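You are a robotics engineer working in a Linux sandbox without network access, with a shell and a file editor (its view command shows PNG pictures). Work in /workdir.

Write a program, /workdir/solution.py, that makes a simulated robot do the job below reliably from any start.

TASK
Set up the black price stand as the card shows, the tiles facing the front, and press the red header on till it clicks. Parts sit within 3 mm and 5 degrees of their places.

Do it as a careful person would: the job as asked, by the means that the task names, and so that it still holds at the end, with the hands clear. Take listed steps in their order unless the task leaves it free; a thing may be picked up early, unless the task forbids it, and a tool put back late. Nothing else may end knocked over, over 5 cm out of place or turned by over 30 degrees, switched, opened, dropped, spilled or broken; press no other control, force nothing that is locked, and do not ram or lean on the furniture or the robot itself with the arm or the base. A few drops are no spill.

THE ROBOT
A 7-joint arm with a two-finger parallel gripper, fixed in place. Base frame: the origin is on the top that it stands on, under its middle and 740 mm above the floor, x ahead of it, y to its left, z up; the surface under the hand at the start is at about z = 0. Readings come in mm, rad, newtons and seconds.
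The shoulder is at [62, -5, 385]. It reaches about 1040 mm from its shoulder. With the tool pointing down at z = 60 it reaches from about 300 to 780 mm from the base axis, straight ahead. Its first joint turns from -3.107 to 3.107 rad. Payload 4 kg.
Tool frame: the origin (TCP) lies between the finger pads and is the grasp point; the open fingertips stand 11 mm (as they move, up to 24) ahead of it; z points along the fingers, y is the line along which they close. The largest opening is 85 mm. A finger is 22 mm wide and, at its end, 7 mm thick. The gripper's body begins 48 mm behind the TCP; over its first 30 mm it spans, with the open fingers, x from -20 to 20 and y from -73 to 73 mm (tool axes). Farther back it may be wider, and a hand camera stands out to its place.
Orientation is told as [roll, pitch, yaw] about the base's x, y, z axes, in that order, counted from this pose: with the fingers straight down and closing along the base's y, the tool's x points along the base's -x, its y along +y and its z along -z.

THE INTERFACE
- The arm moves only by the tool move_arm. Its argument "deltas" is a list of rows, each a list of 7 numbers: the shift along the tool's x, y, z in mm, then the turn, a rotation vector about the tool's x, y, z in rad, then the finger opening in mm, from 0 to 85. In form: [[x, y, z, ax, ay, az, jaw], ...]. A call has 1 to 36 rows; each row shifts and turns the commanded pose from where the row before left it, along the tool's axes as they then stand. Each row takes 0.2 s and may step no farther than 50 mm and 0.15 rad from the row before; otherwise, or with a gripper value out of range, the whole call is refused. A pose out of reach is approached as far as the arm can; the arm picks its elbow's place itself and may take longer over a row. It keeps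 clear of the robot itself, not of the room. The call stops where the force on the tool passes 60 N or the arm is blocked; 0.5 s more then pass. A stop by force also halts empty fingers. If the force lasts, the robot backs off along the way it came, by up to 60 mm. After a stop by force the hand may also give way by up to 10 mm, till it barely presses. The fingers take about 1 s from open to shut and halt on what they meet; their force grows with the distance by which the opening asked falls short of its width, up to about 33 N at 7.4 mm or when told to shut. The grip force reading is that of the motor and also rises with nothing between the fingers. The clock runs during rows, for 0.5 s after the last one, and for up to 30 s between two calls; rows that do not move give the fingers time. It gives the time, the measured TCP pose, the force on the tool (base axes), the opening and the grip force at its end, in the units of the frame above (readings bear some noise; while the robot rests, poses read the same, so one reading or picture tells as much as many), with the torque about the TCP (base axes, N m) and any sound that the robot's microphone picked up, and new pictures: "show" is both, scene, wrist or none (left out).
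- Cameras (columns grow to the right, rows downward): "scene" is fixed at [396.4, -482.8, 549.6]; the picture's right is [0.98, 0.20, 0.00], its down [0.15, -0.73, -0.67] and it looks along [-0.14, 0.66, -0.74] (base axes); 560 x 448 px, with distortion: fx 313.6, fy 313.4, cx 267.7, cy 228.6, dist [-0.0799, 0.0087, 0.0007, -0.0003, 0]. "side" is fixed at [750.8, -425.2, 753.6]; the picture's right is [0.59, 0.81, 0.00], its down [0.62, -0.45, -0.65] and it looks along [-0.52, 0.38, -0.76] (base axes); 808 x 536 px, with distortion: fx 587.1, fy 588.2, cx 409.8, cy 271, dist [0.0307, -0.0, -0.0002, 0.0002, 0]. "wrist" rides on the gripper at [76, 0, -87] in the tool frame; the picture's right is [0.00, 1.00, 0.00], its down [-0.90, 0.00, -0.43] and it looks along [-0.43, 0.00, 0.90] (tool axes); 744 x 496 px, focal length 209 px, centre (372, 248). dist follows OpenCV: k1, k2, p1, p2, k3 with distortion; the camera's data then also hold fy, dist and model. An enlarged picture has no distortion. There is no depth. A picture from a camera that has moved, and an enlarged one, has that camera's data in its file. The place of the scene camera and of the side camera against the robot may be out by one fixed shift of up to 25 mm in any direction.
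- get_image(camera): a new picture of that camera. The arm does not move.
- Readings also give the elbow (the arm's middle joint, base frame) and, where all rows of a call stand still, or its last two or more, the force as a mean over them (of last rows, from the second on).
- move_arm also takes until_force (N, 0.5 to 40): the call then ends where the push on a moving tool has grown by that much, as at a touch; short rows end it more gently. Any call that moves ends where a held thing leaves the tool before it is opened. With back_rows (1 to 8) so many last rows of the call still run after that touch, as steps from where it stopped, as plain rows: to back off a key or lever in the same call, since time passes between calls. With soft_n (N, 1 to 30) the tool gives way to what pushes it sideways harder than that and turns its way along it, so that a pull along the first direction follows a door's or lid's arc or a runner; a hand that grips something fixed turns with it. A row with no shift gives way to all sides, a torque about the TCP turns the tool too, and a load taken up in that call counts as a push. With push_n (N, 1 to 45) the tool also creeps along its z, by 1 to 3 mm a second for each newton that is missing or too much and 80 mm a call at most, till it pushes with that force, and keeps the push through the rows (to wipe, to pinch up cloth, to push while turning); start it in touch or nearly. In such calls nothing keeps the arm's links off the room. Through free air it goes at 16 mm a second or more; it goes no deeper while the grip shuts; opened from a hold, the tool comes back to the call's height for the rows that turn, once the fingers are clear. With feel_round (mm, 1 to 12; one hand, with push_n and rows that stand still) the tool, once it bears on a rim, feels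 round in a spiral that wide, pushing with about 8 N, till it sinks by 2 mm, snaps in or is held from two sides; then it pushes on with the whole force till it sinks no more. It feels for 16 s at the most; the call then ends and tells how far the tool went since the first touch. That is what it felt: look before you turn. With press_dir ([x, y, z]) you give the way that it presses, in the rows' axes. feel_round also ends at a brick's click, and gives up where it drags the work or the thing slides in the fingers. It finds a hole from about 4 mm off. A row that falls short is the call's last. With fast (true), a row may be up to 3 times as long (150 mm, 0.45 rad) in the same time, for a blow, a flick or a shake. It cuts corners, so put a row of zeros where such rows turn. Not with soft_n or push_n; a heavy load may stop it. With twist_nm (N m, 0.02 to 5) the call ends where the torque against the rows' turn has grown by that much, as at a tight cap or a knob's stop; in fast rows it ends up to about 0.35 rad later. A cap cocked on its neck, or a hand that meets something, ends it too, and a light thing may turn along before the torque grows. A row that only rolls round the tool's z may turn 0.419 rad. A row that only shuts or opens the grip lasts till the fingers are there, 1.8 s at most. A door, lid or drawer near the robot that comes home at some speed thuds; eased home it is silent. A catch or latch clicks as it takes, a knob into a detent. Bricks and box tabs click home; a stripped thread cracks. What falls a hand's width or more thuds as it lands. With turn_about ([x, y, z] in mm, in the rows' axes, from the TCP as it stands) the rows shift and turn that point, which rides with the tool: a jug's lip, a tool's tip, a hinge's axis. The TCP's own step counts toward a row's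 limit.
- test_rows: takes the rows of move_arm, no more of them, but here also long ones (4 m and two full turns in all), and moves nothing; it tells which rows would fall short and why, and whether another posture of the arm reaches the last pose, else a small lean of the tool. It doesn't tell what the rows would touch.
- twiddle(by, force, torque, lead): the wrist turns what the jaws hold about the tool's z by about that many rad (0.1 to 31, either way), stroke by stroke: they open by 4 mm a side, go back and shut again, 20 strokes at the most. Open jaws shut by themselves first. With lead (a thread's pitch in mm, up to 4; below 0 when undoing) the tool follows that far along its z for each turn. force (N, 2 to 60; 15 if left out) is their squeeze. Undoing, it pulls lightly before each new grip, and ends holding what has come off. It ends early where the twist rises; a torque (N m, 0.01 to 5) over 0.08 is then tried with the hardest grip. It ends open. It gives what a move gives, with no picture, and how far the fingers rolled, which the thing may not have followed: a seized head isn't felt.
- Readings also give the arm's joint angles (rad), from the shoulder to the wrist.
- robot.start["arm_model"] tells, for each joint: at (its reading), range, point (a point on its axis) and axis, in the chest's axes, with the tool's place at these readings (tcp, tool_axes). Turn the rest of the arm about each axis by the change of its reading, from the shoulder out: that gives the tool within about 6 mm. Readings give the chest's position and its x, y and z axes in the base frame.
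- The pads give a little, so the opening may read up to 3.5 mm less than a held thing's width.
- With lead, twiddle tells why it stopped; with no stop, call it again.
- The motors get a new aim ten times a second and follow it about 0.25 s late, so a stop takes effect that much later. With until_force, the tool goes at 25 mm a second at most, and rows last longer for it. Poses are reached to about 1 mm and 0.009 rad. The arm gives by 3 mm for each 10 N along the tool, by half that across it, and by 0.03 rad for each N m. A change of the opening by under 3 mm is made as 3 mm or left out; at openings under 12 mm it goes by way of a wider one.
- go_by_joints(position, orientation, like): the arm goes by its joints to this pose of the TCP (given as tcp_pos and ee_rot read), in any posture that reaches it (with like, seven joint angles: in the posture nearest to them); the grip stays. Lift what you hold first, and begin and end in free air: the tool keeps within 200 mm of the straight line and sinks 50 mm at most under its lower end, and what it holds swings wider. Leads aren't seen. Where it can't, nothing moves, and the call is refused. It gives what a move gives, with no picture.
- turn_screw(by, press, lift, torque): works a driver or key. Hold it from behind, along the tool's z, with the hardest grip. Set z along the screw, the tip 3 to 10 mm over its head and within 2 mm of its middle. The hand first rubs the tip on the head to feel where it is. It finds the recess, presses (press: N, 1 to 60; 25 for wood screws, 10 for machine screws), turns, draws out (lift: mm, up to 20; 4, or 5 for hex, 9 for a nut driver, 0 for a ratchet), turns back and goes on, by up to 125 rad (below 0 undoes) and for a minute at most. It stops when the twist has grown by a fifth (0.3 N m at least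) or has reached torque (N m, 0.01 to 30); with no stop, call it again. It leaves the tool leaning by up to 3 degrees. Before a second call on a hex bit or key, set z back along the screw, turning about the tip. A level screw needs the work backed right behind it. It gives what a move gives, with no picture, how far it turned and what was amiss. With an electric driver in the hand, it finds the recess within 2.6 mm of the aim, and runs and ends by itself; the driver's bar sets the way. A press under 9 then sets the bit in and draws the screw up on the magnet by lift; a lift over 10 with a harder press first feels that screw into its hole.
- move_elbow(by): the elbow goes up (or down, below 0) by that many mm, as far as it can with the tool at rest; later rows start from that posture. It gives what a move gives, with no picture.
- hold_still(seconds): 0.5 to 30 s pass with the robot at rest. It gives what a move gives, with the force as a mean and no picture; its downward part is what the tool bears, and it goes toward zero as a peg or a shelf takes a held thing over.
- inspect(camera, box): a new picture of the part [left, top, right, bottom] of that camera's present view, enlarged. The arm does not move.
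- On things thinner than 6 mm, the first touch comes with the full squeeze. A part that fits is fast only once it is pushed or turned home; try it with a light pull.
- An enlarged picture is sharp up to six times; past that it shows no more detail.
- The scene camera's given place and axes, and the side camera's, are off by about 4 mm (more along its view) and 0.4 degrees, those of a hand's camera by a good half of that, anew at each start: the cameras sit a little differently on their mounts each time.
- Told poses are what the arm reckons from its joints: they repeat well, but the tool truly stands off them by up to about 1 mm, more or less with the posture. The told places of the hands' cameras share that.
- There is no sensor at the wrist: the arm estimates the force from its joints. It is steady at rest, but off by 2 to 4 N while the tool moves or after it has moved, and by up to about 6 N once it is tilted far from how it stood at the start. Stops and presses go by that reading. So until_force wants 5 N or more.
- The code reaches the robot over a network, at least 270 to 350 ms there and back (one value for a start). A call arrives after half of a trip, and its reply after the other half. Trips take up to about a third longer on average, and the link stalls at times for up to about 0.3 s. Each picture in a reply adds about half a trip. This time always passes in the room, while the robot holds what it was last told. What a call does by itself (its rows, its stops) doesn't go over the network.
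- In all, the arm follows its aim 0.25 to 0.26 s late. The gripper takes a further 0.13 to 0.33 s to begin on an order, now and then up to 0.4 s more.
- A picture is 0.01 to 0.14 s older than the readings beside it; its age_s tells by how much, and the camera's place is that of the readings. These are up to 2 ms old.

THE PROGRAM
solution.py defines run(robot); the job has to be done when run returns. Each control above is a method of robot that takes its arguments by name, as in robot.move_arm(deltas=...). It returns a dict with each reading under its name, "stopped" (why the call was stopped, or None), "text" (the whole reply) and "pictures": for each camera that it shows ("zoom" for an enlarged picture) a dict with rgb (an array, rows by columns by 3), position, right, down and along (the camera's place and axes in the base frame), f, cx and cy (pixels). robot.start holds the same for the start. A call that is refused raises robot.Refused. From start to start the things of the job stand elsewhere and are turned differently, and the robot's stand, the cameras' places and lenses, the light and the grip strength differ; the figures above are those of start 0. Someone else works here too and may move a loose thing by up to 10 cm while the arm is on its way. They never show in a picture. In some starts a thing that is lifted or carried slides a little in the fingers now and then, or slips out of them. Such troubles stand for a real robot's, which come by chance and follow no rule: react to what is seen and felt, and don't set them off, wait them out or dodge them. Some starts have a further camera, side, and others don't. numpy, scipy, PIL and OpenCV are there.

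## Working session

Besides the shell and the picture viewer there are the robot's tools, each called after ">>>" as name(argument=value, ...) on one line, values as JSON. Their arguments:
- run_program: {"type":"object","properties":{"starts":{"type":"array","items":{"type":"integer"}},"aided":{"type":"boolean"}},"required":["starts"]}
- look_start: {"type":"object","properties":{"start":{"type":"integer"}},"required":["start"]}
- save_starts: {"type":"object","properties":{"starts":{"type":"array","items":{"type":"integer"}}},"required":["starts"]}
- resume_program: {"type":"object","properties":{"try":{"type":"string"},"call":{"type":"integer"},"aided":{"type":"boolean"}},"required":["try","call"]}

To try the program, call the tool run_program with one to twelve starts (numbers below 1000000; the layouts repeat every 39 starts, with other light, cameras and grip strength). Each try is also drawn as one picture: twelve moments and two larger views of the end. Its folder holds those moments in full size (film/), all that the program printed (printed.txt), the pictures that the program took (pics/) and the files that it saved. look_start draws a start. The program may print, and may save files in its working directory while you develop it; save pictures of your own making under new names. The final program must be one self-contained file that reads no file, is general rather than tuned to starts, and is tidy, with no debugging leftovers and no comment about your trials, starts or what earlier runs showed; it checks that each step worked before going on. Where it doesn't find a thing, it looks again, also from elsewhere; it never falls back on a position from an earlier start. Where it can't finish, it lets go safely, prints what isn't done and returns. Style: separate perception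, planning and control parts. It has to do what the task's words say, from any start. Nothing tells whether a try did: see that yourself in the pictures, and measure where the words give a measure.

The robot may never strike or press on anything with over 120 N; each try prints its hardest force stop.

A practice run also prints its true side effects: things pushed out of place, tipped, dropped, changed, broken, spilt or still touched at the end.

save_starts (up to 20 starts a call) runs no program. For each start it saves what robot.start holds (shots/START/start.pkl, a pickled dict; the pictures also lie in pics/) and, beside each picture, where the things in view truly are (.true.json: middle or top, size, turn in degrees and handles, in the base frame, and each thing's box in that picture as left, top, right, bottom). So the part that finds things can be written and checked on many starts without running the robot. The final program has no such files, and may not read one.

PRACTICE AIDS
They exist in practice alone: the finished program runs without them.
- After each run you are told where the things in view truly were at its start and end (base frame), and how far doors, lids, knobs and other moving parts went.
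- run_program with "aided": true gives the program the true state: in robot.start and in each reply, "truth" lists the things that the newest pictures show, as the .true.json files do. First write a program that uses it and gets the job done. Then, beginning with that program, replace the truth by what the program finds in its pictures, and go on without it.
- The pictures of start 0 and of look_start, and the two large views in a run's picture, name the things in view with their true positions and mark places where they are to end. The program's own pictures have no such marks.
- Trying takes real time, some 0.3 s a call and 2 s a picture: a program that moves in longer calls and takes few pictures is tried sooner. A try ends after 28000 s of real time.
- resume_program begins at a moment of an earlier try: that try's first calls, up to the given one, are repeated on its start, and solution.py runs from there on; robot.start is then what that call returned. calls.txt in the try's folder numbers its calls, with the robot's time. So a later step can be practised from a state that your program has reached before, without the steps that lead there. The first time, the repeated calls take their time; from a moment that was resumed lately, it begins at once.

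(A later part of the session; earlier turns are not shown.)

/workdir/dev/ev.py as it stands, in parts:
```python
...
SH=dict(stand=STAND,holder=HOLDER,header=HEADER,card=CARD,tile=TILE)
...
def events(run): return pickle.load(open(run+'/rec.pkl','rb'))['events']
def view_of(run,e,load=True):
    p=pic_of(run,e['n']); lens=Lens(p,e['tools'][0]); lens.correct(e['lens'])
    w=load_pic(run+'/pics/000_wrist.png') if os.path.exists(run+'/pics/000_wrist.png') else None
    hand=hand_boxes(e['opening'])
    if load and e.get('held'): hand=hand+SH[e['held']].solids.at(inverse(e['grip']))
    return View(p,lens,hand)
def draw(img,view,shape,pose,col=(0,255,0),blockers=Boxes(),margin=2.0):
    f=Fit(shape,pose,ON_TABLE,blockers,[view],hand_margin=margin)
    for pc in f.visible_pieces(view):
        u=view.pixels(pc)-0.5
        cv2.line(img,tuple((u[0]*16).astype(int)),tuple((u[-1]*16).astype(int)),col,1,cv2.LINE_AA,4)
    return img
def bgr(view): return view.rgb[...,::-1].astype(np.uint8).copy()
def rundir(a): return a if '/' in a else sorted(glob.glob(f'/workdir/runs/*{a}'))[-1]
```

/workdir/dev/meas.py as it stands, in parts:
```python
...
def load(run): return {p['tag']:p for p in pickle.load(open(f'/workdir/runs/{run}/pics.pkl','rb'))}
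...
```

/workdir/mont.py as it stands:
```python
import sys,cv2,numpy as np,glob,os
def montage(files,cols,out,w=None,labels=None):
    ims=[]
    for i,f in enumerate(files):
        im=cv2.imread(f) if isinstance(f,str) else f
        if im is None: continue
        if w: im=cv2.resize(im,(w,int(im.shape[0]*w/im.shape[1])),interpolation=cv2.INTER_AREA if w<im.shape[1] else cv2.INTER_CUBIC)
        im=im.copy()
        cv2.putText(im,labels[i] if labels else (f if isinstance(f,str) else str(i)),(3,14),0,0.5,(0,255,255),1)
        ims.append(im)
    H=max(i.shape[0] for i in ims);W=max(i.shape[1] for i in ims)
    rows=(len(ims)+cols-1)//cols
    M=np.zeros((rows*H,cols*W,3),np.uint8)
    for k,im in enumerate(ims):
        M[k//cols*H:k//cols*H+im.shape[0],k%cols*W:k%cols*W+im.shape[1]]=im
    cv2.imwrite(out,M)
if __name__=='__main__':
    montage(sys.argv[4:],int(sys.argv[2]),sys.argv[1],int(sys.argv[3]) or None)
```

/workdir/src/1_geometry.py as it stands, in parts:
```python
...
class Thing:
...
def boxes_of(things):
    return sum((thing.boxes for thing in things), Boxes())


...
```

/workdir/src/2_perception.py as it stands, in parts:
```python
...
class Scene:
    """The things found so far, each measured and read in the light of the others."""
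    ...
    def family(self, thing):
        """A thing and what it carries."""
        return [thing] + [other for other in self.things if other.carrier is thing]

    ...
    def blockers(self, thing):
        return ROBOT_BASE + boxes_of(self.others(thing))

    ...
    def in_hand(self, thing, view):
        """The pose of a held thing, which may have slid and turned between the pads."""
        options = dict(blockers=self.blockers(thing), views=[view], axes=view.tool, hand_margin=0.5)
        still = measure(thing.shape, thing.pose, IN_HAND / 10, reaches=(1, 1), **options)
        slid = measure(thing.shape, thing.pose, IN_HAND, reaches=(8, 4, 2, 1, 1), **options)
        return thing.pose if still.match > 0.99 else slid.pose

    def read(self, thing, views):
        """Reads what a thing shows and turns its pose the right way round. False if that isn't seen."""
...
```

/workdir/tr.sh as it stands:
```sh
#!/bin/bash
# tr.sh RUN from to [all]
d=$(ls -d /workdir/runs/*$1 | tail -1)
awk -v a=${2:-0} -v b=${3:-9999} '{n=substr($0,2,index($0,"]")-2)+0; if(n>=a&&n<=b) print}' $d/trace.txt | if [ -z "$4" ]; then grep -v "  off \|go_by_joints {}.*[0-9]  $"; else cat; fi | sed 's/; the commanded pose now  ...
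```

View /workdir/runs/014_start7/film.png

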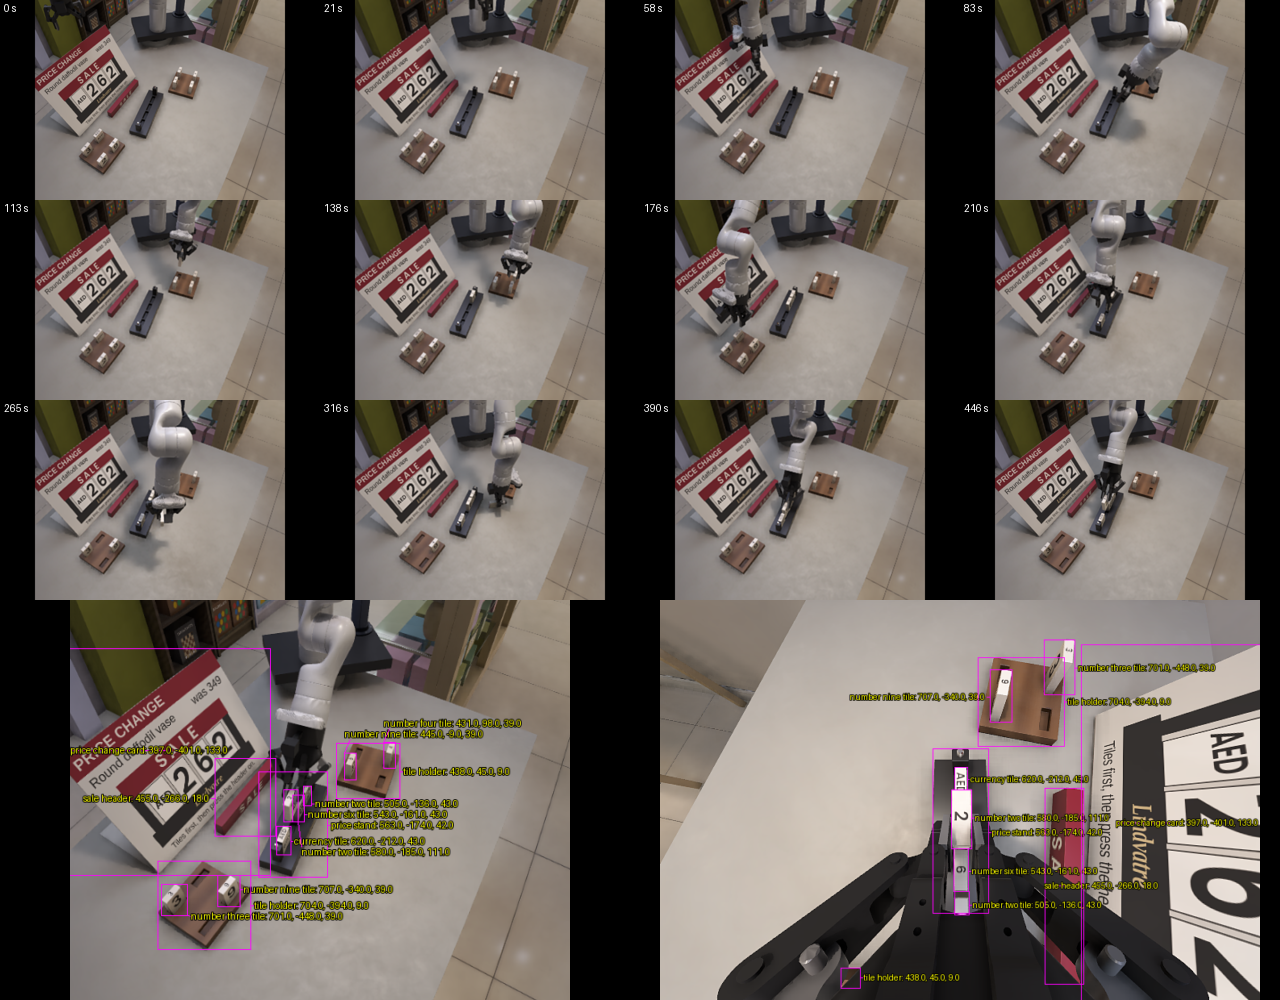

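```bash
cd /workdir && cat > dev/inhand.py <<'EOF'
from ev import *
from mont import montage
def scene_of(e,lens):
    S=Scene(lens); me=None
    for k,p,m,fam in e['things']:
        t=Thing(k,SH[k],p); S.things.append(t); t.fam=fam
        if m: me=t
    for t in S.things:
        if t.fam: t.carrier=me
    return S,me
if __name__=='__main__':
    run=rundir(sys.argv[1]); ns=[int(a) for a in sys.argv[2:]]
    ims=[];L=[]
    for e in events(run):
        if e['n'] in ns and e['n'] not in L:
            v=view_of(run,e); S,me=scene_of(e,v.lens)
            if e['kind']=='in_hand':
                t=Thing('t',SH[e['shape']],e['pose'])
                ims.append(draw(bgr(v),v,t.shape,S.in_hand(t,v),blockers=S.blockers(t),margin=0.5))
            else:
                im=bgr(v)
                for t in S.family(me): draw(im,v,t.shape,t.pose,blockers=boxes_of(o for o in S.things if o is not t))
                ims.append(im)
            L.append(e['n'])
    montage(ims,3,'/workdir/tmp/m.png',600,[str(n) for n in L])
EOF
./tr.sh 014_start12 55 66 all | cut -c1-170; ./tr.sh 014_start12 128 165 | grep -v "move_arm"; cd dev; python3 inhand.py 014_start12 62 148 151 140
```

```text
[ 55]     move_arm uf15.0} [  11.2 -262.7  156.5] F [ 1.7 -0.2  1.3] w 14.0  
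[ 55]         off [ 0.06  0.36 -0.02] [0.07 0.08 0.15]
[ 56] in_hand tile still m1.00 [(5, 5), (22, 22)] tw[-1.45 -0.31  1.15  0.05  1.1  -0.1 ] prior err[-1.3 0.2 0.9 y-0.1 tilt0] fit err[0.1 -0.1 -0.3 y-0.0 tilt0]
[ 57]     go_by_joints {} [ 471.5 -256.   156.5] F [ 1.5 -0.5  0.4] w 14.0  
[ 57]         off [-0.09  0.33  0.06] [-0.16  0.16  0.21]
[ 58] confirm stand True (402.8 -255.0 0.4 y-1.3 t0.1) m1.00 [(74, 74), (18, 18)] tw[ 0.21 -0.07  0.42  0.04  0.1   0.07] err[-0.1 -0.0 0.4 y0.7 tilt0]
[ 59] in_hand tile still m1.00 [(6, 6), (22, 22)] tw[-0.53 -0.33  0.3   0.01 -0.33 -0.11] prior err[-0.6 -0.1 1.4 y-0.2 tilt0] fit err[-0.1 -0.5 1.1 y-0.1 tilt0]
[ 60]     move_arm uf15.0} [ 471.7 -256.    86.8] F [ 1.  -0.1  1.7] w 14.0  
[ 60]         off [-0.19  0.26  0.08] [-0.1   0.09  0.14]
[ 61] confirm stand True (404.3 -255.4 -0.3 y-1.3 t0.1) m1.00 [(49, 49), (15, 15)] tw[ 1.47 -0.38 -0.31  0.02 -0.12 -0.01] err[1.2 -0.3 -0.3 y0.7 tilt0]
[ 62] in_hand tile still m1.00 [(5, 5), (12, 12)] tw[ 0.63 -0.37 -0.59 -0.    2.72 -0.1 ] prior err[-1.4 -0.4 0.4 y-0.2 tilt0] fit err[-2.1 -0.8 1.0 y-0.1 tilt0]
[ 63]     move_arm uf15.0} [ 473.1 -256.6   84.8] F [ 0.6 -0.1  0.5] w 14.0  
[ 63]         off [-0.14  0.06  0.32] [-0.07  0.34  0.15]
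[ 64]     move_arm uf10.0} [ 471.8 -256.7   78.3] F [-1.6  0.2  1.9] w 14.0 STOP stopped in row 9: touch 
[ 64]         off [-1.44 -0.04 15.82] [-0.13  0.39  0.15]
[ 64] RECOVER <run_path>.Trouble: the tile did not go down into its place
[ 65]     move_arm uf20} [ 472.8 -256.8  139.9] F [ 1.1  0.8 -0.8] w 14.0  
[ 65]         off [ 1.  -0.1 -0.1] [ 0.16 -0.4  -0.  ]
[ 66] in_hand tile still m1.00 [(6, 6), (22, 22)] tw[-0.54  0.17  0.28  0.   -0.4  -0.06] prior err[-1.2 -0.1 1.2 y-0.2 tilt0] fit err[-0.7 0.0 1.0 y-0.1 tilt0]
[128] in_hand header still m1.00 [(22, 22), (3, 3)] tw[ 1.33 -0.42  0.98 -0.04 -0.94  0.01] prior err[-0.6 -0.0 -0.5 y0.5 tilt90] fit err[-2.2 -0.5 -0.3 y0.5 tilt90]
[131] in_hand header still m1.00 [(22, 22), (3, 3)] tw[ 1.76  0.    3.59  0.05 -0.99 -0.05] prior err[-0.1 0.3 0.2 y-27.6 tilt90] fit err[-1.3 0.8 -3.6 y-26.6 tilt90]
[133] in_hand header still m1.00 [(22, 22), (3, 3)] tw[ 1.87  0.23  3.73  0.1  -0.97 -0.1 ] prior err[0.6 0.2 0.6 y-13.0 tilt90] fit err[-0.6 0.7 -3.4 y-33.7 tilt90]
[138] confirm header True (369.6 -99.3 112.3 y-164.3 t89.8) m1.00 [(36, 36), (3, 3)] tw[-0.37  0.73 -1.75  0.05 -0.18  0.  ] err[0.9 2.0 -1.7 y-46.3 tilt90]
[138] move header (369.6 -99.3 112.3 y-164.3 t89.8) -> (403.2 -254.7 92.4 y-1.4 t0.1) cost 7.1 w22 lean 45/45 grip [15.02  0.   15.02]
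[143] confirm header True (370.4 -101.3 113.5 y-75.4 t89.9) m1.00 [(38, 38), (12, 12)] tw[ 0.76 -1.98 -0.53  0.25  0.07  0.11] err[-0.5 0.4 -0.5 y42.6 tilt90]
[145] confirm header True (370.6 -101.1 114.1 y-48.2 t90.0) m1.00 [(38, 38), (12, 12)] tw[0.2  0.17 0.14 0.2  0.18 0.05] err[-0.3 0.3 0.1 y69.8 tilt90]
[149] in_hand header still m1.00 [(12, 12), (6, 6)] tw[-0.33 -0.02  0.14  0.05  0.06  0.04] prior err[-0.3 0.0 0.7 y-25.0 tilt90] fit err[-0.3 -0.1 0.4 y-10.9 tilt90]
[151] confirm stand False (403.1 -254.5 0.4 y-1.4 t0.1) m0.00 (0, 0) tw[0. 0. 0. 0. 0. 0.] err[0.1 0.4 0.4 y0.6 tilt0]
[151] RECOVER <run_path>.Trouble: the stand is not where it was
[156] candidates stand 0.81(382.0 -254.3 -0.0 y-2.6 t0.0) 0.76(425.7 -248.5 -0.0 y-7.6 t0.0) 0.51(440.5 -325.8 -0.0 y42.7 t0.0) 0.50(486.1 -309.3 0.0 y50.3 t0.0)
[161] settle stand False (382.0 -254.3 -0.0 y-2.6 t0.0) m0.65 [(97, 118), (83, 161)] tw[-0.77  0.35 -0.04 -0.    0.    1.54] err[-21.0 -0.0 -0.0 y-0.6 tilt0] lens [-2.34  1.66  2.16] [-0.01  0.3   0.0
```

View /workdir/tmp/m.png

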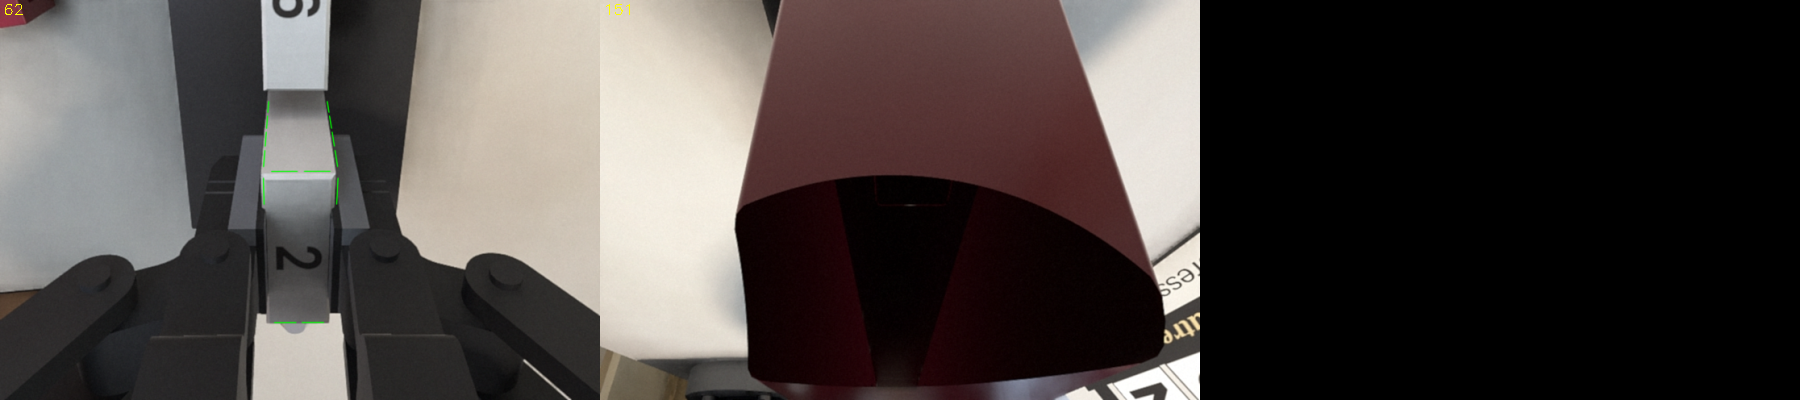

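```bash
cd /workdir && cat > dev/stats.py <<'EOF'
import re,sys,glob,numpy as np
np.set_printoptions(precision=2,suppress=True,linewidth=170)
num=r'(-?\d+\.\d)'
E=r'err\['+num+' '+num+' '+num+' y'+num
rows=[];offs=[]
for d in sorted(sum((glob.glob(f'/workdir/runs/{a}_start*') for a in sys.argv[1:]),[])):
    L=open(d+'/trace.txt').read().splitlines(); st=None;seq=[]
    for i,l in enumerate(L):
        if 'confirm stand True' in l and re.search(E,l): st=np.array(re.search(E,l).groups(),float)
        if 'in_hand tile' in l:
            m=re.findall(E,l)
            if len(m)==2 and st is not None and 'confirm stand' in L[i-1]: seq.append((st,np.array(m[0],float),np.array(m[1],float),'SLID' in l))
        if "until_force': 10.0" in l and len(seq)>=2 and 'off' in L[i+1] and 'until_force\': 15' in L[i-2]:
            off=np.array(re.search(r'off \[(.*?)\]',L[i+1])[1].split(),float)
            (s0,p0,f0,k0),(s1,p1,f1,k1)=seq[-2:]; seq=[]
            rows.append([s0[0],s1[0],p1[0],f0[0],f1[0],s1[1],p1[1],f1[1],p1[2],f0[2],f1[2],np.hypot(*off[:2]),off[2]])
            if '-v' in sys.argv: print(d[-10:],l[:5],np.array(rows[-1]))
R=np.array(rows); rms=lambda x:'%.2f/%.1f'%(np.sqrt(np.mean(x**2)),np.abs(x).max())
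print(len(R),'x: high-low stand',rms(R[:,0]-R[:,1]))
for nm,k in (('prior',2),('fit high',3),('fit low',4)): print(nm,'vs stand high',rms(R[:,k]-R[:,0]),'vs low',rms(R[:,k]-R[:,1]),'abs',rms(R[:,k]))
print('stand abs',rms(R[:,0]),rms(R[:,1]),'y prior',rms(R[:,6]-R[:,5]),'y fit',rms(R[:,7]-R[:,5]),'z prior',rms(R[:,8]),'z fit',rms(R[:,9]),rms(R[:,10]),'seat off',rms(R[:,11]))
EOF
python3 dev/stats.py 014; grep -h "in_hand" runs/014*/trace.txt | awk '{print}' | grep -E "SLID|prior err\[[^ ]+ [^ ]+ -?[2-9]" | cut -c1-190 | head -50; python3 - <<'EOF'
import pickle
for n in range(0,38,4):
    s=pickle.load(open(f'/workdir/shots/{n}/start.pkl','rb')); print(n,s['chest position'],s['chest axes'][0],end=' | ')
EOF
```

```text
36 x: high-low stand 0.42/1.5
prior vs stand high 0.97/3.1 vs low 0.94/2.9 abs 1.13/2.8
fit high vs stand high 0.84/2.4 vs low 0.78/1.7 abs 1.04/3.3
fit low vs stand high 0.94/2.0 vs low 1.09/3.3 abs 1.20/2.6
stand abs 1.20/2.9 1.26/3.0 y prior 0.45/0.9 y fit 0.51/1.3 z prior 1.71/4.1 z fit 1.34/4.2 2.03/4.2 seat off 0.91/2.4
[ 36] in_hand tile SLID m1.00 [(15, 15), (8, 8)] tw[-0.89 -0.37  0.16  0.14 -1.63 -0.06] prior err[0.3 0.3 0.2 y-0.6 tilt0] fit err[-0.0 -0.5 0.3 y-0.6 tilt0]
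[ 50] in_hand tile SLID m1.00 [(6, 6), (22, 22)] tw[-0.98  0.06  0.86 -0.05 -0.28  0.09] prior err[1.1 -0.1 0.8 y-0.3 tilt0] fit err[0.1 -0.2 -0.1 y-0.4 tilt0]
[ 73] in_hand tile SLID m1.00 [(3, 3), (12, 12)] tw[ 1.01 -0.46 -0.86 -0.07  2.3  -0.04] prior err[-0.2 0.6 0.9 y-0.0 tilt0] fit err[-1.2 0.1 1.8 y0.0 tilt0]
[108] in_hand tile still m1.00 [(5, 5), (22, 22)] tw[-1.74 -0.11  2.16  0.07  0.84  0.01] prior err[0.5 0.5 2.0 y0.4 tilt0] fit err[-1.3 0.6 -0.2 y0.4 tilt0]
[115] in_hand tile still m1.00 [(6, 6), (14, 14)] tw[-0.81 -0.08 -1.   -0.04 -2.79  0.11] prior err[0.6 -0.2 2.1 y-0.4 tilt0] fit err[-0.2 -0.1 3.1 y-0.5 tilt0]
[ 43] in_hand tile SLID m0.96 [(14, 15), (13, 13)] tw[-1.03  0.04  1.2  -0.13 -1.52  0.06] prior err[-0.0 0.8 0.7 y0.5 tilt0] fit err[0.0 -0.5 -0.2 y0.5 tilt0]
[ 46] in_hand tile SLID m1.00 [(15, 15), (7, 7)] tw[0.38 0.11 0.18 0.01 3.93 0.02] prior err[0.3 -0.3 -0.6 y0.6 tilt2] fit err[0.4 0.1 -0.9 y0.6 tilt2]
[ 63] in_hand tile still m1.00 [(0, 0), (22, 22)] tw[-0.89  0.07  1.59  0.    0.5   0.01] prior err[-0.4 -0.1 3.4 y-0.4 tilt0] fit err[0.4 -0.1 1.8 y-0.4 tilt0]
[ 66] in_hand tile still m1.00 [(2, 2), (22, 22)] tw[ 0.26  0.16 -0.74  0.03  0.14  0.01] prior err[-0.7 0.6 3.0 y-0.4 tilt0] fit err[-0.9 0.8 3.8 y-0.4 tilt0]
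[ 80] in_hand tile SLID m1.00 [(0, 0), (22, 22)] tw[-1.34  0.18  1.98 -0.04 -0.62  0.02] prior err[-0.7 -0.1 1.6 y0.5 tilt0] fit err[1.1 0.1 0.0 y0.5 tilt0]
[100] in_hand tile SLID m0.88 [(2, 2), (19, 22)] tw[-0.18  0.71 -1.43  0.03  0.18  0.05] prior err[-0.0 -0.2 0.7 y-0.2 tilt0] fit err[0.2 0.5 2.1 y-0.3 tilt0]
[104] in_hand tile SLID m1.00 [(2, 2), (22, 22)] tw[ 0.01 -0.11  1.41  0.02 -0.62 -0.01] prior err[-0.2 0.9 1.8 y-0.1 tilt0] fit err[-0.2 0.8 0.3 y-0.1 tilt0]
[ 35] in_hand tile SLID m1.00 [(5, 5), (21, 21)] tw[-1.51 -0.29  1.61 -0.02 -0.89 -0.02] prior err[-1.8 0.5 1.5 y-0.1 tilt0] fit err[0.1 0.2 0.4 y-0.1 tilt0]
[106] in_hand tile SLID m0.96 [(6, 6), (21, 22)] tw[-0.76 -0.25  1.08  0.08 -0.78 -0.09] prior err[-0.6 -0.5 1.1 y-0.3 tilt0] fit err[-0.2 -0.8 -0.1 y-0.2 tilt0]
[ 57] in_hand tile SLID m1.00 [(0, 0), (22, 22)] tw[-1.67 -0.2   0.92 -0.02  0.55 -0.01] prior err[1.3 0.1 1.4 y-0.1 tilt0] fit err[-0.6 0.3 1.0 y-0.1 tilt0]
[ 78] in_hand tile SLID m0.95 [(0, 0), (21, 22)] tw[-0.92  0.26  1.   -0.    1.    0.02] prior err[0.0 0.0 1.5 y-0.4 tilt0] fit err[-0.9 -0.2 0.5 y-0.4 tilt0]
[ 99] in_hand tile SLID m1.00 [(0, 0), (22, 22)] tw[-1.43 -0.25  1.58  0.03  0.92 -0.02] prior err[0.7 -0.6 1.8 y0.4 tilt0] fit err[-0.7 -0.4 0.2 y0.4 tilt0]
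[ 37] in_hand tile SLID m1.00 [(2, 2), (22, 22)] tw[-0.74 -0.25  1.01  0.01  0.83 -0.02] prior err[1.0 0.2 0.5 y-0.3 tilt0] fit err[1.8 -0.0 -0.5 y-0.2 tilt0]
[ 57] in_hand tile SLID m1.00 [(2, 2), (22, 22)] tw[-1.41 -0.29  6.51 -0.02  0.25 -0.02] prior err[0.8 0.7 5.8 y-0.4 tilt1] fit err[2.2 0.4 -0.7 y-0.4 tilt1]
[ 96] in_hand tile still m1.00 [(4, 4), (4, 4)] tw[-1.98 -0.14  4.56 -0.01  1.68 -0.02] prior err[0.9 0.2 4.3 y-0.4 tilt0] fit err[0.4 0.1 -0.7 y-0.4 tilt0]
[122] in_hand tile SLID m1.00 [(10, 10), (5, 5)] tw[ 0.28 -0.71 -2.85 -0.01 -0.14 -0.03] prior err[-0.2 0.4 -2.1 y-71.2 tilt90] fit err[0.5 0.8 0.8 y-86.8 tilt90]
[143] in_hand tile SLID m1.00 [(6, 6), (4, 4)] tw[ 1.6  -0.38 -1.02 -0.02  3.17 -0.03] prior err[3.7 0.4 1.2 y-0.2 tilt2] fit err[3.3 -0.0 3.0 y-0.2 tilt2]
[146] in_hand tile still m1.00 [(6, 6), (4, 4)] tw[-0.87  0.04  1.31  0.    0.86  0.  ] prior err[2.8 0.7 2.8 y-0.3 tilt1] fit err[2.6 0.7 1.3 y-0.3 tilt1]
[150] in_hand tile still m1.00 [(6, 6), (4, 4)] tw[-0.71  0.01  0.81  0.    1.77 -0.  ] prior err[1.9 0.2 3.2 y-0.3 tilt1] fit err[1.9 0.2 2.1 y-0.3 tilt1]
[153] in_hand tile still m1.00 [(6, 6), (4, 4)] tw[-0.78  0.03  0.85  0.    1.78 -0.  ] prior err[2.0 0.2 3.2 y-0.3 tilt1] fit err[2.0 0.3 2.0 y-0.3 tilt1]
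[156] in_hand tile still m1.00 [(6, 6), (8, 8)] tw[-1.84  0.03  2.15 -0.01 -2.47 -0.04] prior err[1.7 -0.1 3.3 y-0.3 tilt1] fit err[1.7 -0.0 0.4 y-0.3 tilt1]
[160] in_hand tile still m1.00 [(6, 6), (4, 4)] tw[-1.06 -0.26  0.79 -0.02  1.79 -0.02] prior err[1.8 0.3 3.6 y-0.3 tilt1] fit err[2.0 0.0 2.3 y-0.3 tilt1]
[163] in_hand tile still m1.00 [(6, 6), (4, 4)] tw[-1.15 -0.2   0.86 -0.01  1.92 -0.02] prior err[0.7 0.0 3.6 y-0.3 tilt2] fit err[1.0 -0.2 2.2 y-0.3 tilt2]
[166] in_hand tile still m1.00 [(6, 6), (4, 4)] tw[-1.14 -0.25  0.85 -0.02  1.72 -0.02] prior err[1.9 0.6 3.7 y-0.3 tilt2] fit err[2.2 0.4 2.3 y-0.3 tilt2]
[170] in_hand tile still m1.00 [(6, 6), (4, 4)] tw[-1.67 -0.19  1.   -0.01  1.84 -0.02] prior err[0.4 0.0 4.0 y-0.2 tilt2] fit err[1.0 -0.2 2.2 y-0.2 tilt2]
[173] in_hand tile still m1.00 [(6, 6), (4, 4)] tw[-1.63 -0.07  0.99 -0.    1.96 -0.  ] prior err[0.8 -0.4 3.8 y-0.1 tilt2] fit err[1.4 -0.4 2.0 y-0.1 tilt2]
[176] in_hand tile still m1.00 [(6, 6), (4, 4)] tw[-1.67 -0.07  0.93 -0.01  1.79 -0.  ] prior err[1.1 0.9 3.6 y-0.1 tilt2] fit err[1.8 0.8 1.8 y-0.1 tilt2]
[180] in_hand tile still m1.00 [(6, 6), (4, 4)] tw[-2.31 -0.01  0.48 -0.    2.36  0.01] prior err[-0.4 -0.4 4.3 y-0.1 tilt2] fit err[1.0 -0.4 2.4 y-0.1 tilt2]
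[183] in_hand tile still m1.00 [(6, 6), (4, 4)] tw[-2.74 -0.    0.78 -0.    2.22  0.  ] prior err[-0.9 0.0 4.3 y-0.1 tilt2] fit err[0.7 0.0 1.9 y-0.1 tilt2]
[186] in_hand tile still m1.00 [(6, 6), (4, 4)] tw[-2.81 -0.01  0.78 -0.    2.11  0.01] prior err[-0.7 -0.0 4.1 y-0.1 tilt2] fit err[0.9 -0.0 1.7 y-0.1 tilt2]
[190] in_hand tile SLID m1.00 [(6, 6), (4, 4)] tw[-3.35  0.13  0.39  0.01  2.51  0.01] prior err[-1.2 -0.4 4.4 y-0.1 tilt2] fit err[1.1 -0.2 1.9 y-0.1 tilt2]
[193] in_hand tile still m1.00 [(4, 4), (4, 4)] tw[-1.7   0.03  2.98 -0.   -1.36  0.  ] prior err[0.9 -0.5 2.3 y0.5 tilt5] fit err[0.5 -0.4 -1.1 y0.5 tilt5]
[196] in_hand tile still m1.00 [(6, 6), (4, 4)] tw[-0.53  0.01  1.24  0.   -0.21  0.  ] prior err[1.2 -0.1 2.0 y0.5 tilt5] fit err[0.8 -0.1 0.6 y0.5 tilt5]
[ 38] in_hand tile SLID m1.00 [(6, 6), (22, 22)] tw[-1.01  0.15  0.74  0.13  0.82 -0.02] prior err[-0.1 0.1 0.9 y-0.2 tilt0] fit err[1.0 0.3 0.2 y-0.1 tilt0]
[103] in_hand tile still m1.00 [(6, 6), (18, 18)] tw[-0.54  0.26  1.99  0.13  2.2  -0.05] prior err[0.2 -0.7 2.3 y-0.1 tilt0] fit err[0.2 -0.5 0.2 y0.0 tilt0]
[122] in_hand header SLID m1.00 [(22, 22), (2, 2)] tw[0.24 0.52 0.59 0.03 0.44 0.22] prior err[0.0 -1.1 -0.2 y-0.1 tilt0] fit err[-0.2 -0.6 -0.8 y-0.3 tilt0]
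[ 34] in_hand tile SLID m1.00 [(0, 0), (22, 22)] tw[-1.74  0.72  6.87  0.02  1.03  0.05] prior err[-0.4 0.2 6.5 y-0.2 tilt0] fit err[1.3 0.9 -0.3 y-0.3 tilt0]
[ 62] in_hand tile SLID m1.00 [(2, 2), (22, 22)] tw[ 0.07 -0.7  -0.05  0.1  -0.4  -0.06] prior err[0.2 0.6 3.3 y-0.9 tilt0] fit err[0.1 -0.1 3.3 y-0.9 tilt0]
0 [0.1, -0.0, 384.8] [1.0, 0.0, 0.0] | 4 [-0.2, 0.0, 384.8] [1.0, 0.0, 0.0] | 8 [0.1, 0.0, 384.9] [1.0, 0.0, 0.0] | 12 [0.0, -0.0, 385.0] [1.0, -0.0004, 0.0] | 16 [0.2, -0.1, 384.9] [1.0, -0.0004, 0.0] | 20 [-0.0, 0.0, 384.8] [1.0, -0.0002, 0.0] | 24 [-0.1, -0.1, 384.7] [1.0, -0.0002, 0.0] | 28 [0.0, 0.1, 384.9] [1.0, -0.0004, 0.0] | 32 [0.0, -0.1, 384.8] [1.0, -0.0002, 0.0] | 36 [0.0, -0.0, 385.0] [1.0, -0.0004, 0.0] | 
```

```bash
cd /workdir && ls && wc -l src/*.py && cat src/1_geometry.py
```

```text
__pycache__
build.sh
dev
mont.py
old
pics
runs
shots
solution.py
src
start0
tmp
tr.sh
  268 src/1_geometry.py
  508 src/2_perception.py
  382 src/3_planning.py
   67 src/4_control.py
  279 src/5_job.py
 1504 total
"""Set up the price stand as the card shows and press the red header on.

The program has five parts: geometry (frames, boxes, the things' shapes), perception (finding,
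measuring and reading things in pictures), planning (postures, routes, viewpoints, grasps),
control (the arm's calls) and the job itself. Lengths are in mm, angles in rad, and a pose is a
4 x 4 matrix in the robot's base frame.
"""
import itertools
from dataclasses import dataclass, field

import cv2
import numpy as np
from scipy.spatial.transform import Rotation

# ======================================================================================
# Geometry
# ======================================================================================

X, Y, Z = np.eye(3)
inverse = np.linalg.inv
POINTING_DOWN = np.diag([-1.0, 1.0, -1.0, 1.0])
SIGNS = np.array(list(itertools.product((-1.0, 1.0), repeat=3)))


class Trouble(Exception):
    """A step that did not work."""


def frame(origin=(0, 0, 0), turn=(0, 0, 0)):
    pose = np.eye(4)
    pose[:3, :3] = Rotation.from_rotvec(turn).as_matrix()
    pose[:3, 3] = origin
    return pose


def frame_of_axes(origin, x, y, z):
    pose = np.eye(4)
    pose[:3] = np.column_stack([x, y, z, origin])
    return pose


def level(x, y, yaw, z=0.0):
    return frame((x, y, z), yaw * Z)


def raised(pose, height):
    return frame(height * Z) @ pose


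def carry(pose, points):
    return points @ pose[:3, :3].T + pose[:3, 3]


def unit(vectors):
    return vectors / np.maximum(np.linalg.norm(vectors, axis=-1, keepdims=True), 1e-9)


def apart(a, b):
    """The distance and the angle between two poses."""
    turn = Rotation.from_matrix(a[:3, :3].T @ b[:3, :3])
    return np.linalg.norm(a[:3, 3] - b[:3, 3]), turn.magnitude()


def ramp(value, zero, one):
    return np.clip((value - zero) / (one - zero), 0.0, 1.0)


HALF_TURN = frame(turn=np.pi * Z)


class Boxes:
    """A set of oriented boxes, for collisions and for lines of sight."""

    def __init__(self, frames=(), halves=()):
        self.frames = np.reshape(frames, (-1, 4, 4))
        self.halves = np.reshape(halves, (-1, 3))

    @classmethod
    def spanning(cls, *spans):
        """Boxes along the axes, each given as (x0, x1, y0, y1, z0, z1)."""
        spans = np.reshape(spans, (-1, 3, 2)).astype(float)
        return cls([frame(span.mean(1)) for span in spans], np.ptp(spans, axis=2) / 2)

    @classmethod
    def bar(cls, start, end, across, half_across, half_thick):
        """A bar from start to end whose width lies along the direction `across`."""
        start, end = np.asarray(start, float), np.asarray(end, float)
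        z = unit(end - start)
        x = unit(across - z * (across @ z))
        pose = frame_of_axes((start + end) / 2, x, np.cross(z, x), z)
        return cls([pose], [half_across, half_thick, np.linalg.norm(end - start) / 2 + half_thick])

    def __add__(self, other):
        return Boxes(np.concatenate([self.frames, other.frames]),
                     np.concatenate([self.halves, other.halves]))

    def at(self, pose):
        return Boxes(pose @ self.frames, self.halves)

    def grown(self, by):
        return Boxes(self.frames, self.halves + by)

    def corners(self):
        return np.concatenate([carry(f, SIGNS * h) for f, h in zip(self.frames, self.halves)])

    def hide(self, points, eyes):
        """Whether a box lies between each point and its eye."""
        hidden = np.zeros(np.broadcast_shapes(points.shape, np.shape(eyes))[:-1], bool)
        for back, half in zip(inverse(self.frames), self.halves):
            start = carry(back, points)
            way = carry(back, eyes) - start
            way = np.where(np.abs(way) < 1e-6, 1e-6, way)
            one, two = (-half - start) / way, (half - start) / way
            enter, leave = np.minimum(one, two).max(-1), np.maximum(one, two).min(-1)
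            hidden |= np.maximum(enter, 0) < np.minimum(leave, 1)
        return hidden

    def clearance(self, frames, halves, most=40.0):
        """For each row of `frames` (rows, boxes, 4, 4), a lower bound of its gap to these boxes."""
        rows, count = frames.shape[:2]
        gaps = np.full(rows, most)
        frames, halves = frames.reshape(-1, 4, 4), np.tile(halves, (rows, 1))
        radii = np.linalg.norm(halves, axis=1)
        for back, half in zip(inverse(self.frames), self.halves):
            centres = carry(back, frames[:, :3, 3])
            near = np.flatnonzero((np.abs(centres) - half).max(1) - radii < most)
            axes = (back[:3, :3] @ frames[near, :3, :3]).transpose(0, 2, 1)
            own = np.broadcast_to(np.eye(3), axes.shape)
            crossed = np.cross(axes[:, :, None], own[:, None]).reshape(-1, 9, 3)
            ways = unit(np.concatenate([own, axes, crossed], axis=1))
            spread = np.abs(ways @ axes.transpose(0, 2, 1)) @ halves[near, :, None]
            gap = np.abs(ways @ centres[near, :, None]) - spread
            gap = gap[..., 0] - np.abs(ways) @ half
            gap[np.linalg.norm(ways, axis=2) < 0.5] = -np.inf
            np.minimum.at(gaps, near // count, gap.max(1))
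        return gaps


def box_edges(boxes):
    """Each edge as (start, end, normal of one face, normal of the other)."""
    edges = []
    for pose, half in zip(boxes.frames, boxes.halves):
        axes = pose[:3, :3].T
        for k, i, j in itertools.product(range(3), (-1, 1), (-1, 1)):
            a, b = (k + 1) % 3, (k + 2) % 3
            middle = pose[:3, 3] + i * half[a] * axes[a] + j * half[b] * axes[b]
            reach = half[k] * axes[k]
            edges.append((middle - reach, middle + reach, i * axes[a], j * axes[b]))
    return edges


def drawn_edges(plane, x0, x1, y0, y1):
    """The sides of a rectangle in the x-y plane of the pose `plane`."""
    ring = carry(plane, np.array([(x0, y0, 0), (x1, y0, 0), (x1, y1, 0), (x0, y1, 0)], float))
    return [(ring[i - 1], ring[i], plane[:3, 2], plane[:3, 2]) for i in range(4)]


@dataclass(eq=False)
class Shape:
    """A thing's solid boxes, and its edges as short pieces of five points with two face normals."""
    solids: Boxes
    pieces: np.ndarray
    faces: np.ndarray

    @classmethod
    def of(cls, solids, edges=None, piece=12.0):
        pieces, faces = [], []
        for start, end, one, two in box_edges(solids) if edges is None else edges:
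            length = np.linalg.norm(end - start)
            count = max(2, round(length / piece))
            steps = np.linspace(1.5, length - 1.5, 5 * count)[:, None]
            pieces += list((start + steps * unit(end - start)).reshape(count, 5, 3))
            faces += [(one, two)] * count
        return cls(solids, np.array(pieces), np.array(faces))

    def with_parts(self, parts):
        """This shape and others, given as (shape, pose), as one."""
        parts = [(self, np.eye(4)), *parts]
        return Shape(sum((shape.solids.at(pose) for shape, pose in parts), Boxes()),
                     np.concatenate([carry(pose, shape.pieces) for shape, pose in parts]),
                     np.concatenate([shape.faces @ pose[:3, :3].T for shape, pose in parts]))


# Every thing has its length along x and shows its front towards -y. Tiles and the header have
# their origin in their middle; the stand, the holders and the card have it under their middle.

TILE = Shape.of(Boxes.spanning((-20, 20, -7, 7, -30, 30)), piece=8.0)
TILE_FACE = frame((0, -7, 4), np.pi / 2 * X)
TILE_TOP = frame(30 * Z)

HEADER = Shape.of(Boxes.spanning((-114, 114, -11, 11, -18, 18)))
HEADER_UNDERSIDE = frame(-18 * Z, np.pi * X)

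STAND_TOP, POST_X, PEG_TOP = 28.0, 104.0, 84.0
SLOTS = [frame((x, 0, 43)) for x in (-69, -23, 23, 69)]
HEADER_SEAT = frame(92 * Z)
STAND_FRONT = frame((0, -37.5, 14), np.pi / 2 * X)
STAND_BODY = Boxes.spanning((-120, 120, -37.5, 37.5, 0, STAND_TOP),
                            (-112, -96, -10, 10, STAND_TOP, 74), (96, 112, -10, 10, STAND_TOP, 74))
STAND_PEGS = Boxes.spanning((-108, -100, -4, 4, 74, PEG_TOP), (100, 108, -4, 4, 74, PEG_TOP))
STAND = Shape.of(STAND_BODY + STAND_PEGS, box_edges(STAND_BODY) + [
    edge for slot in SLOTS
    for edge in drawn_edges(frame((slot[0, 3], 0, STAND_TOP)), -21.8, 21.8, -8.8, 8.8)])

HOLDER_TOP = 18.0
HOLDER = Shape.of(Boxes.spanning((-70, 70, -62.5, 62.5, 0, HOLDER_TOP)))
POCKETS = [frame((x, y, 39)) for x in (-36, 36) for y in (-40, 40)]

CARD_FACE = frame(-92 * Y, np.radians(62) * X)
CARD_SHEET, CARD_TITLE = (-210, 210, 0, 300), (-210, 210, 258, 300)
CARD_BANNER, CARD_PLINTH = (-157, 157, 163, 203), (-168, 168, 37, 73)
CARD_CELLS = [CARD_FACE @ frame((x, 117, 0)) for x in (-97.5, -32.5, 32.5, 97.5)]
CARD = Shape.of(Boxes.spanning(CARD_SHEET + (-4, 0)).at(CARD_FACE)
             + Boxes.spanning((-170, 170, 0, 97, 0, 170), (-210, 210, -80, 97, 0, 5)),
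             [edge for area in (CARD_SHEET, CARD_TITLE, CARD_BANNER, CARD_PLINTH)
              for edge in drawn_edges(CARD_FACE, *area)], piece=25.0)

TABLE = Boxes.spanning((-2000, 2000, -2000, 2000, -100, 0))
ROBOT_BASE = Boxes.spanning((-95, 118, -130, 215, 64, 100), (-95, 100, -75, 150, 0, 64),
                            (14, 106, -50, 50, 100, 430), (-92, -28, 138, 202, 100, 1200))
SHOULDER = np.array([60.0, 0.0, 385.0])


def fingertip(opening):
    """How far the fingertips stand ahead of the TCP; the fingers swing on links of 57 mm."""
    return np.sqrt(57.4 ** 2 - (opening / 2 - 5.5) ** 2) - 32.9


def hand_boxes(opening):
    """The hand in the tool's frame: fingers, their links, palm, wrist and camera."""
    gap, tip = opening / 2, fingertip(opening)
    crank = (0, 57 + opening / 17, -64 - opening / 4)
    finger = (Boxes.spanning((-11, 11, gap, gap + 7, tip - 38, tip),
                             (-8, 8, gap + 7, gap + 14, tip - 45, tip - 3),
                             (-15, 15, gap + 1, gap + 24, tip - 54, tip - 38))
              + Boxes.bar((0, gap + 25.7, tip - 51), crank, X, 14, 7)
              + Boxes.bar((0, gap + 7.7, tip - 44.5), (0, 13.2, -77.5), X, 19.5, 6))
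    return finger + finger.at(HALF_TURN) + Boxes.spanning(
        (-20, 20, -22, 22, -66, -48), (-20, 20, -62, 62, -95, -64), (-38, 38, -38, 38, -140, -88),
        (-57, -37, -15, 15, -122, -86), (-45, 45, -45, 45, -350, -140), (40, 90, -52, 52, -175, -135))


HAND_CAMERA = Boxes.spanning((38, 102, -15, 15, -128, -84))


@dataclass(eq=False)
class Thing:
    name: str
    shape: Shape
    pose: np.ndarray
    carrier: "Thing" = None
    glyphs: list = field(default_factory=list)

    @property
    def boxes(self):
        return self.shape.solids.at(self.pose)

    @property
    def place(self):
        return self.pose[:3, 3]


def boxes_of(things):
    return sum((thing.boxes for thing in things), Boxes())


def lowest(shape, pose):
    return shape.solids.at(pose).corners()[:, 2].min()
```

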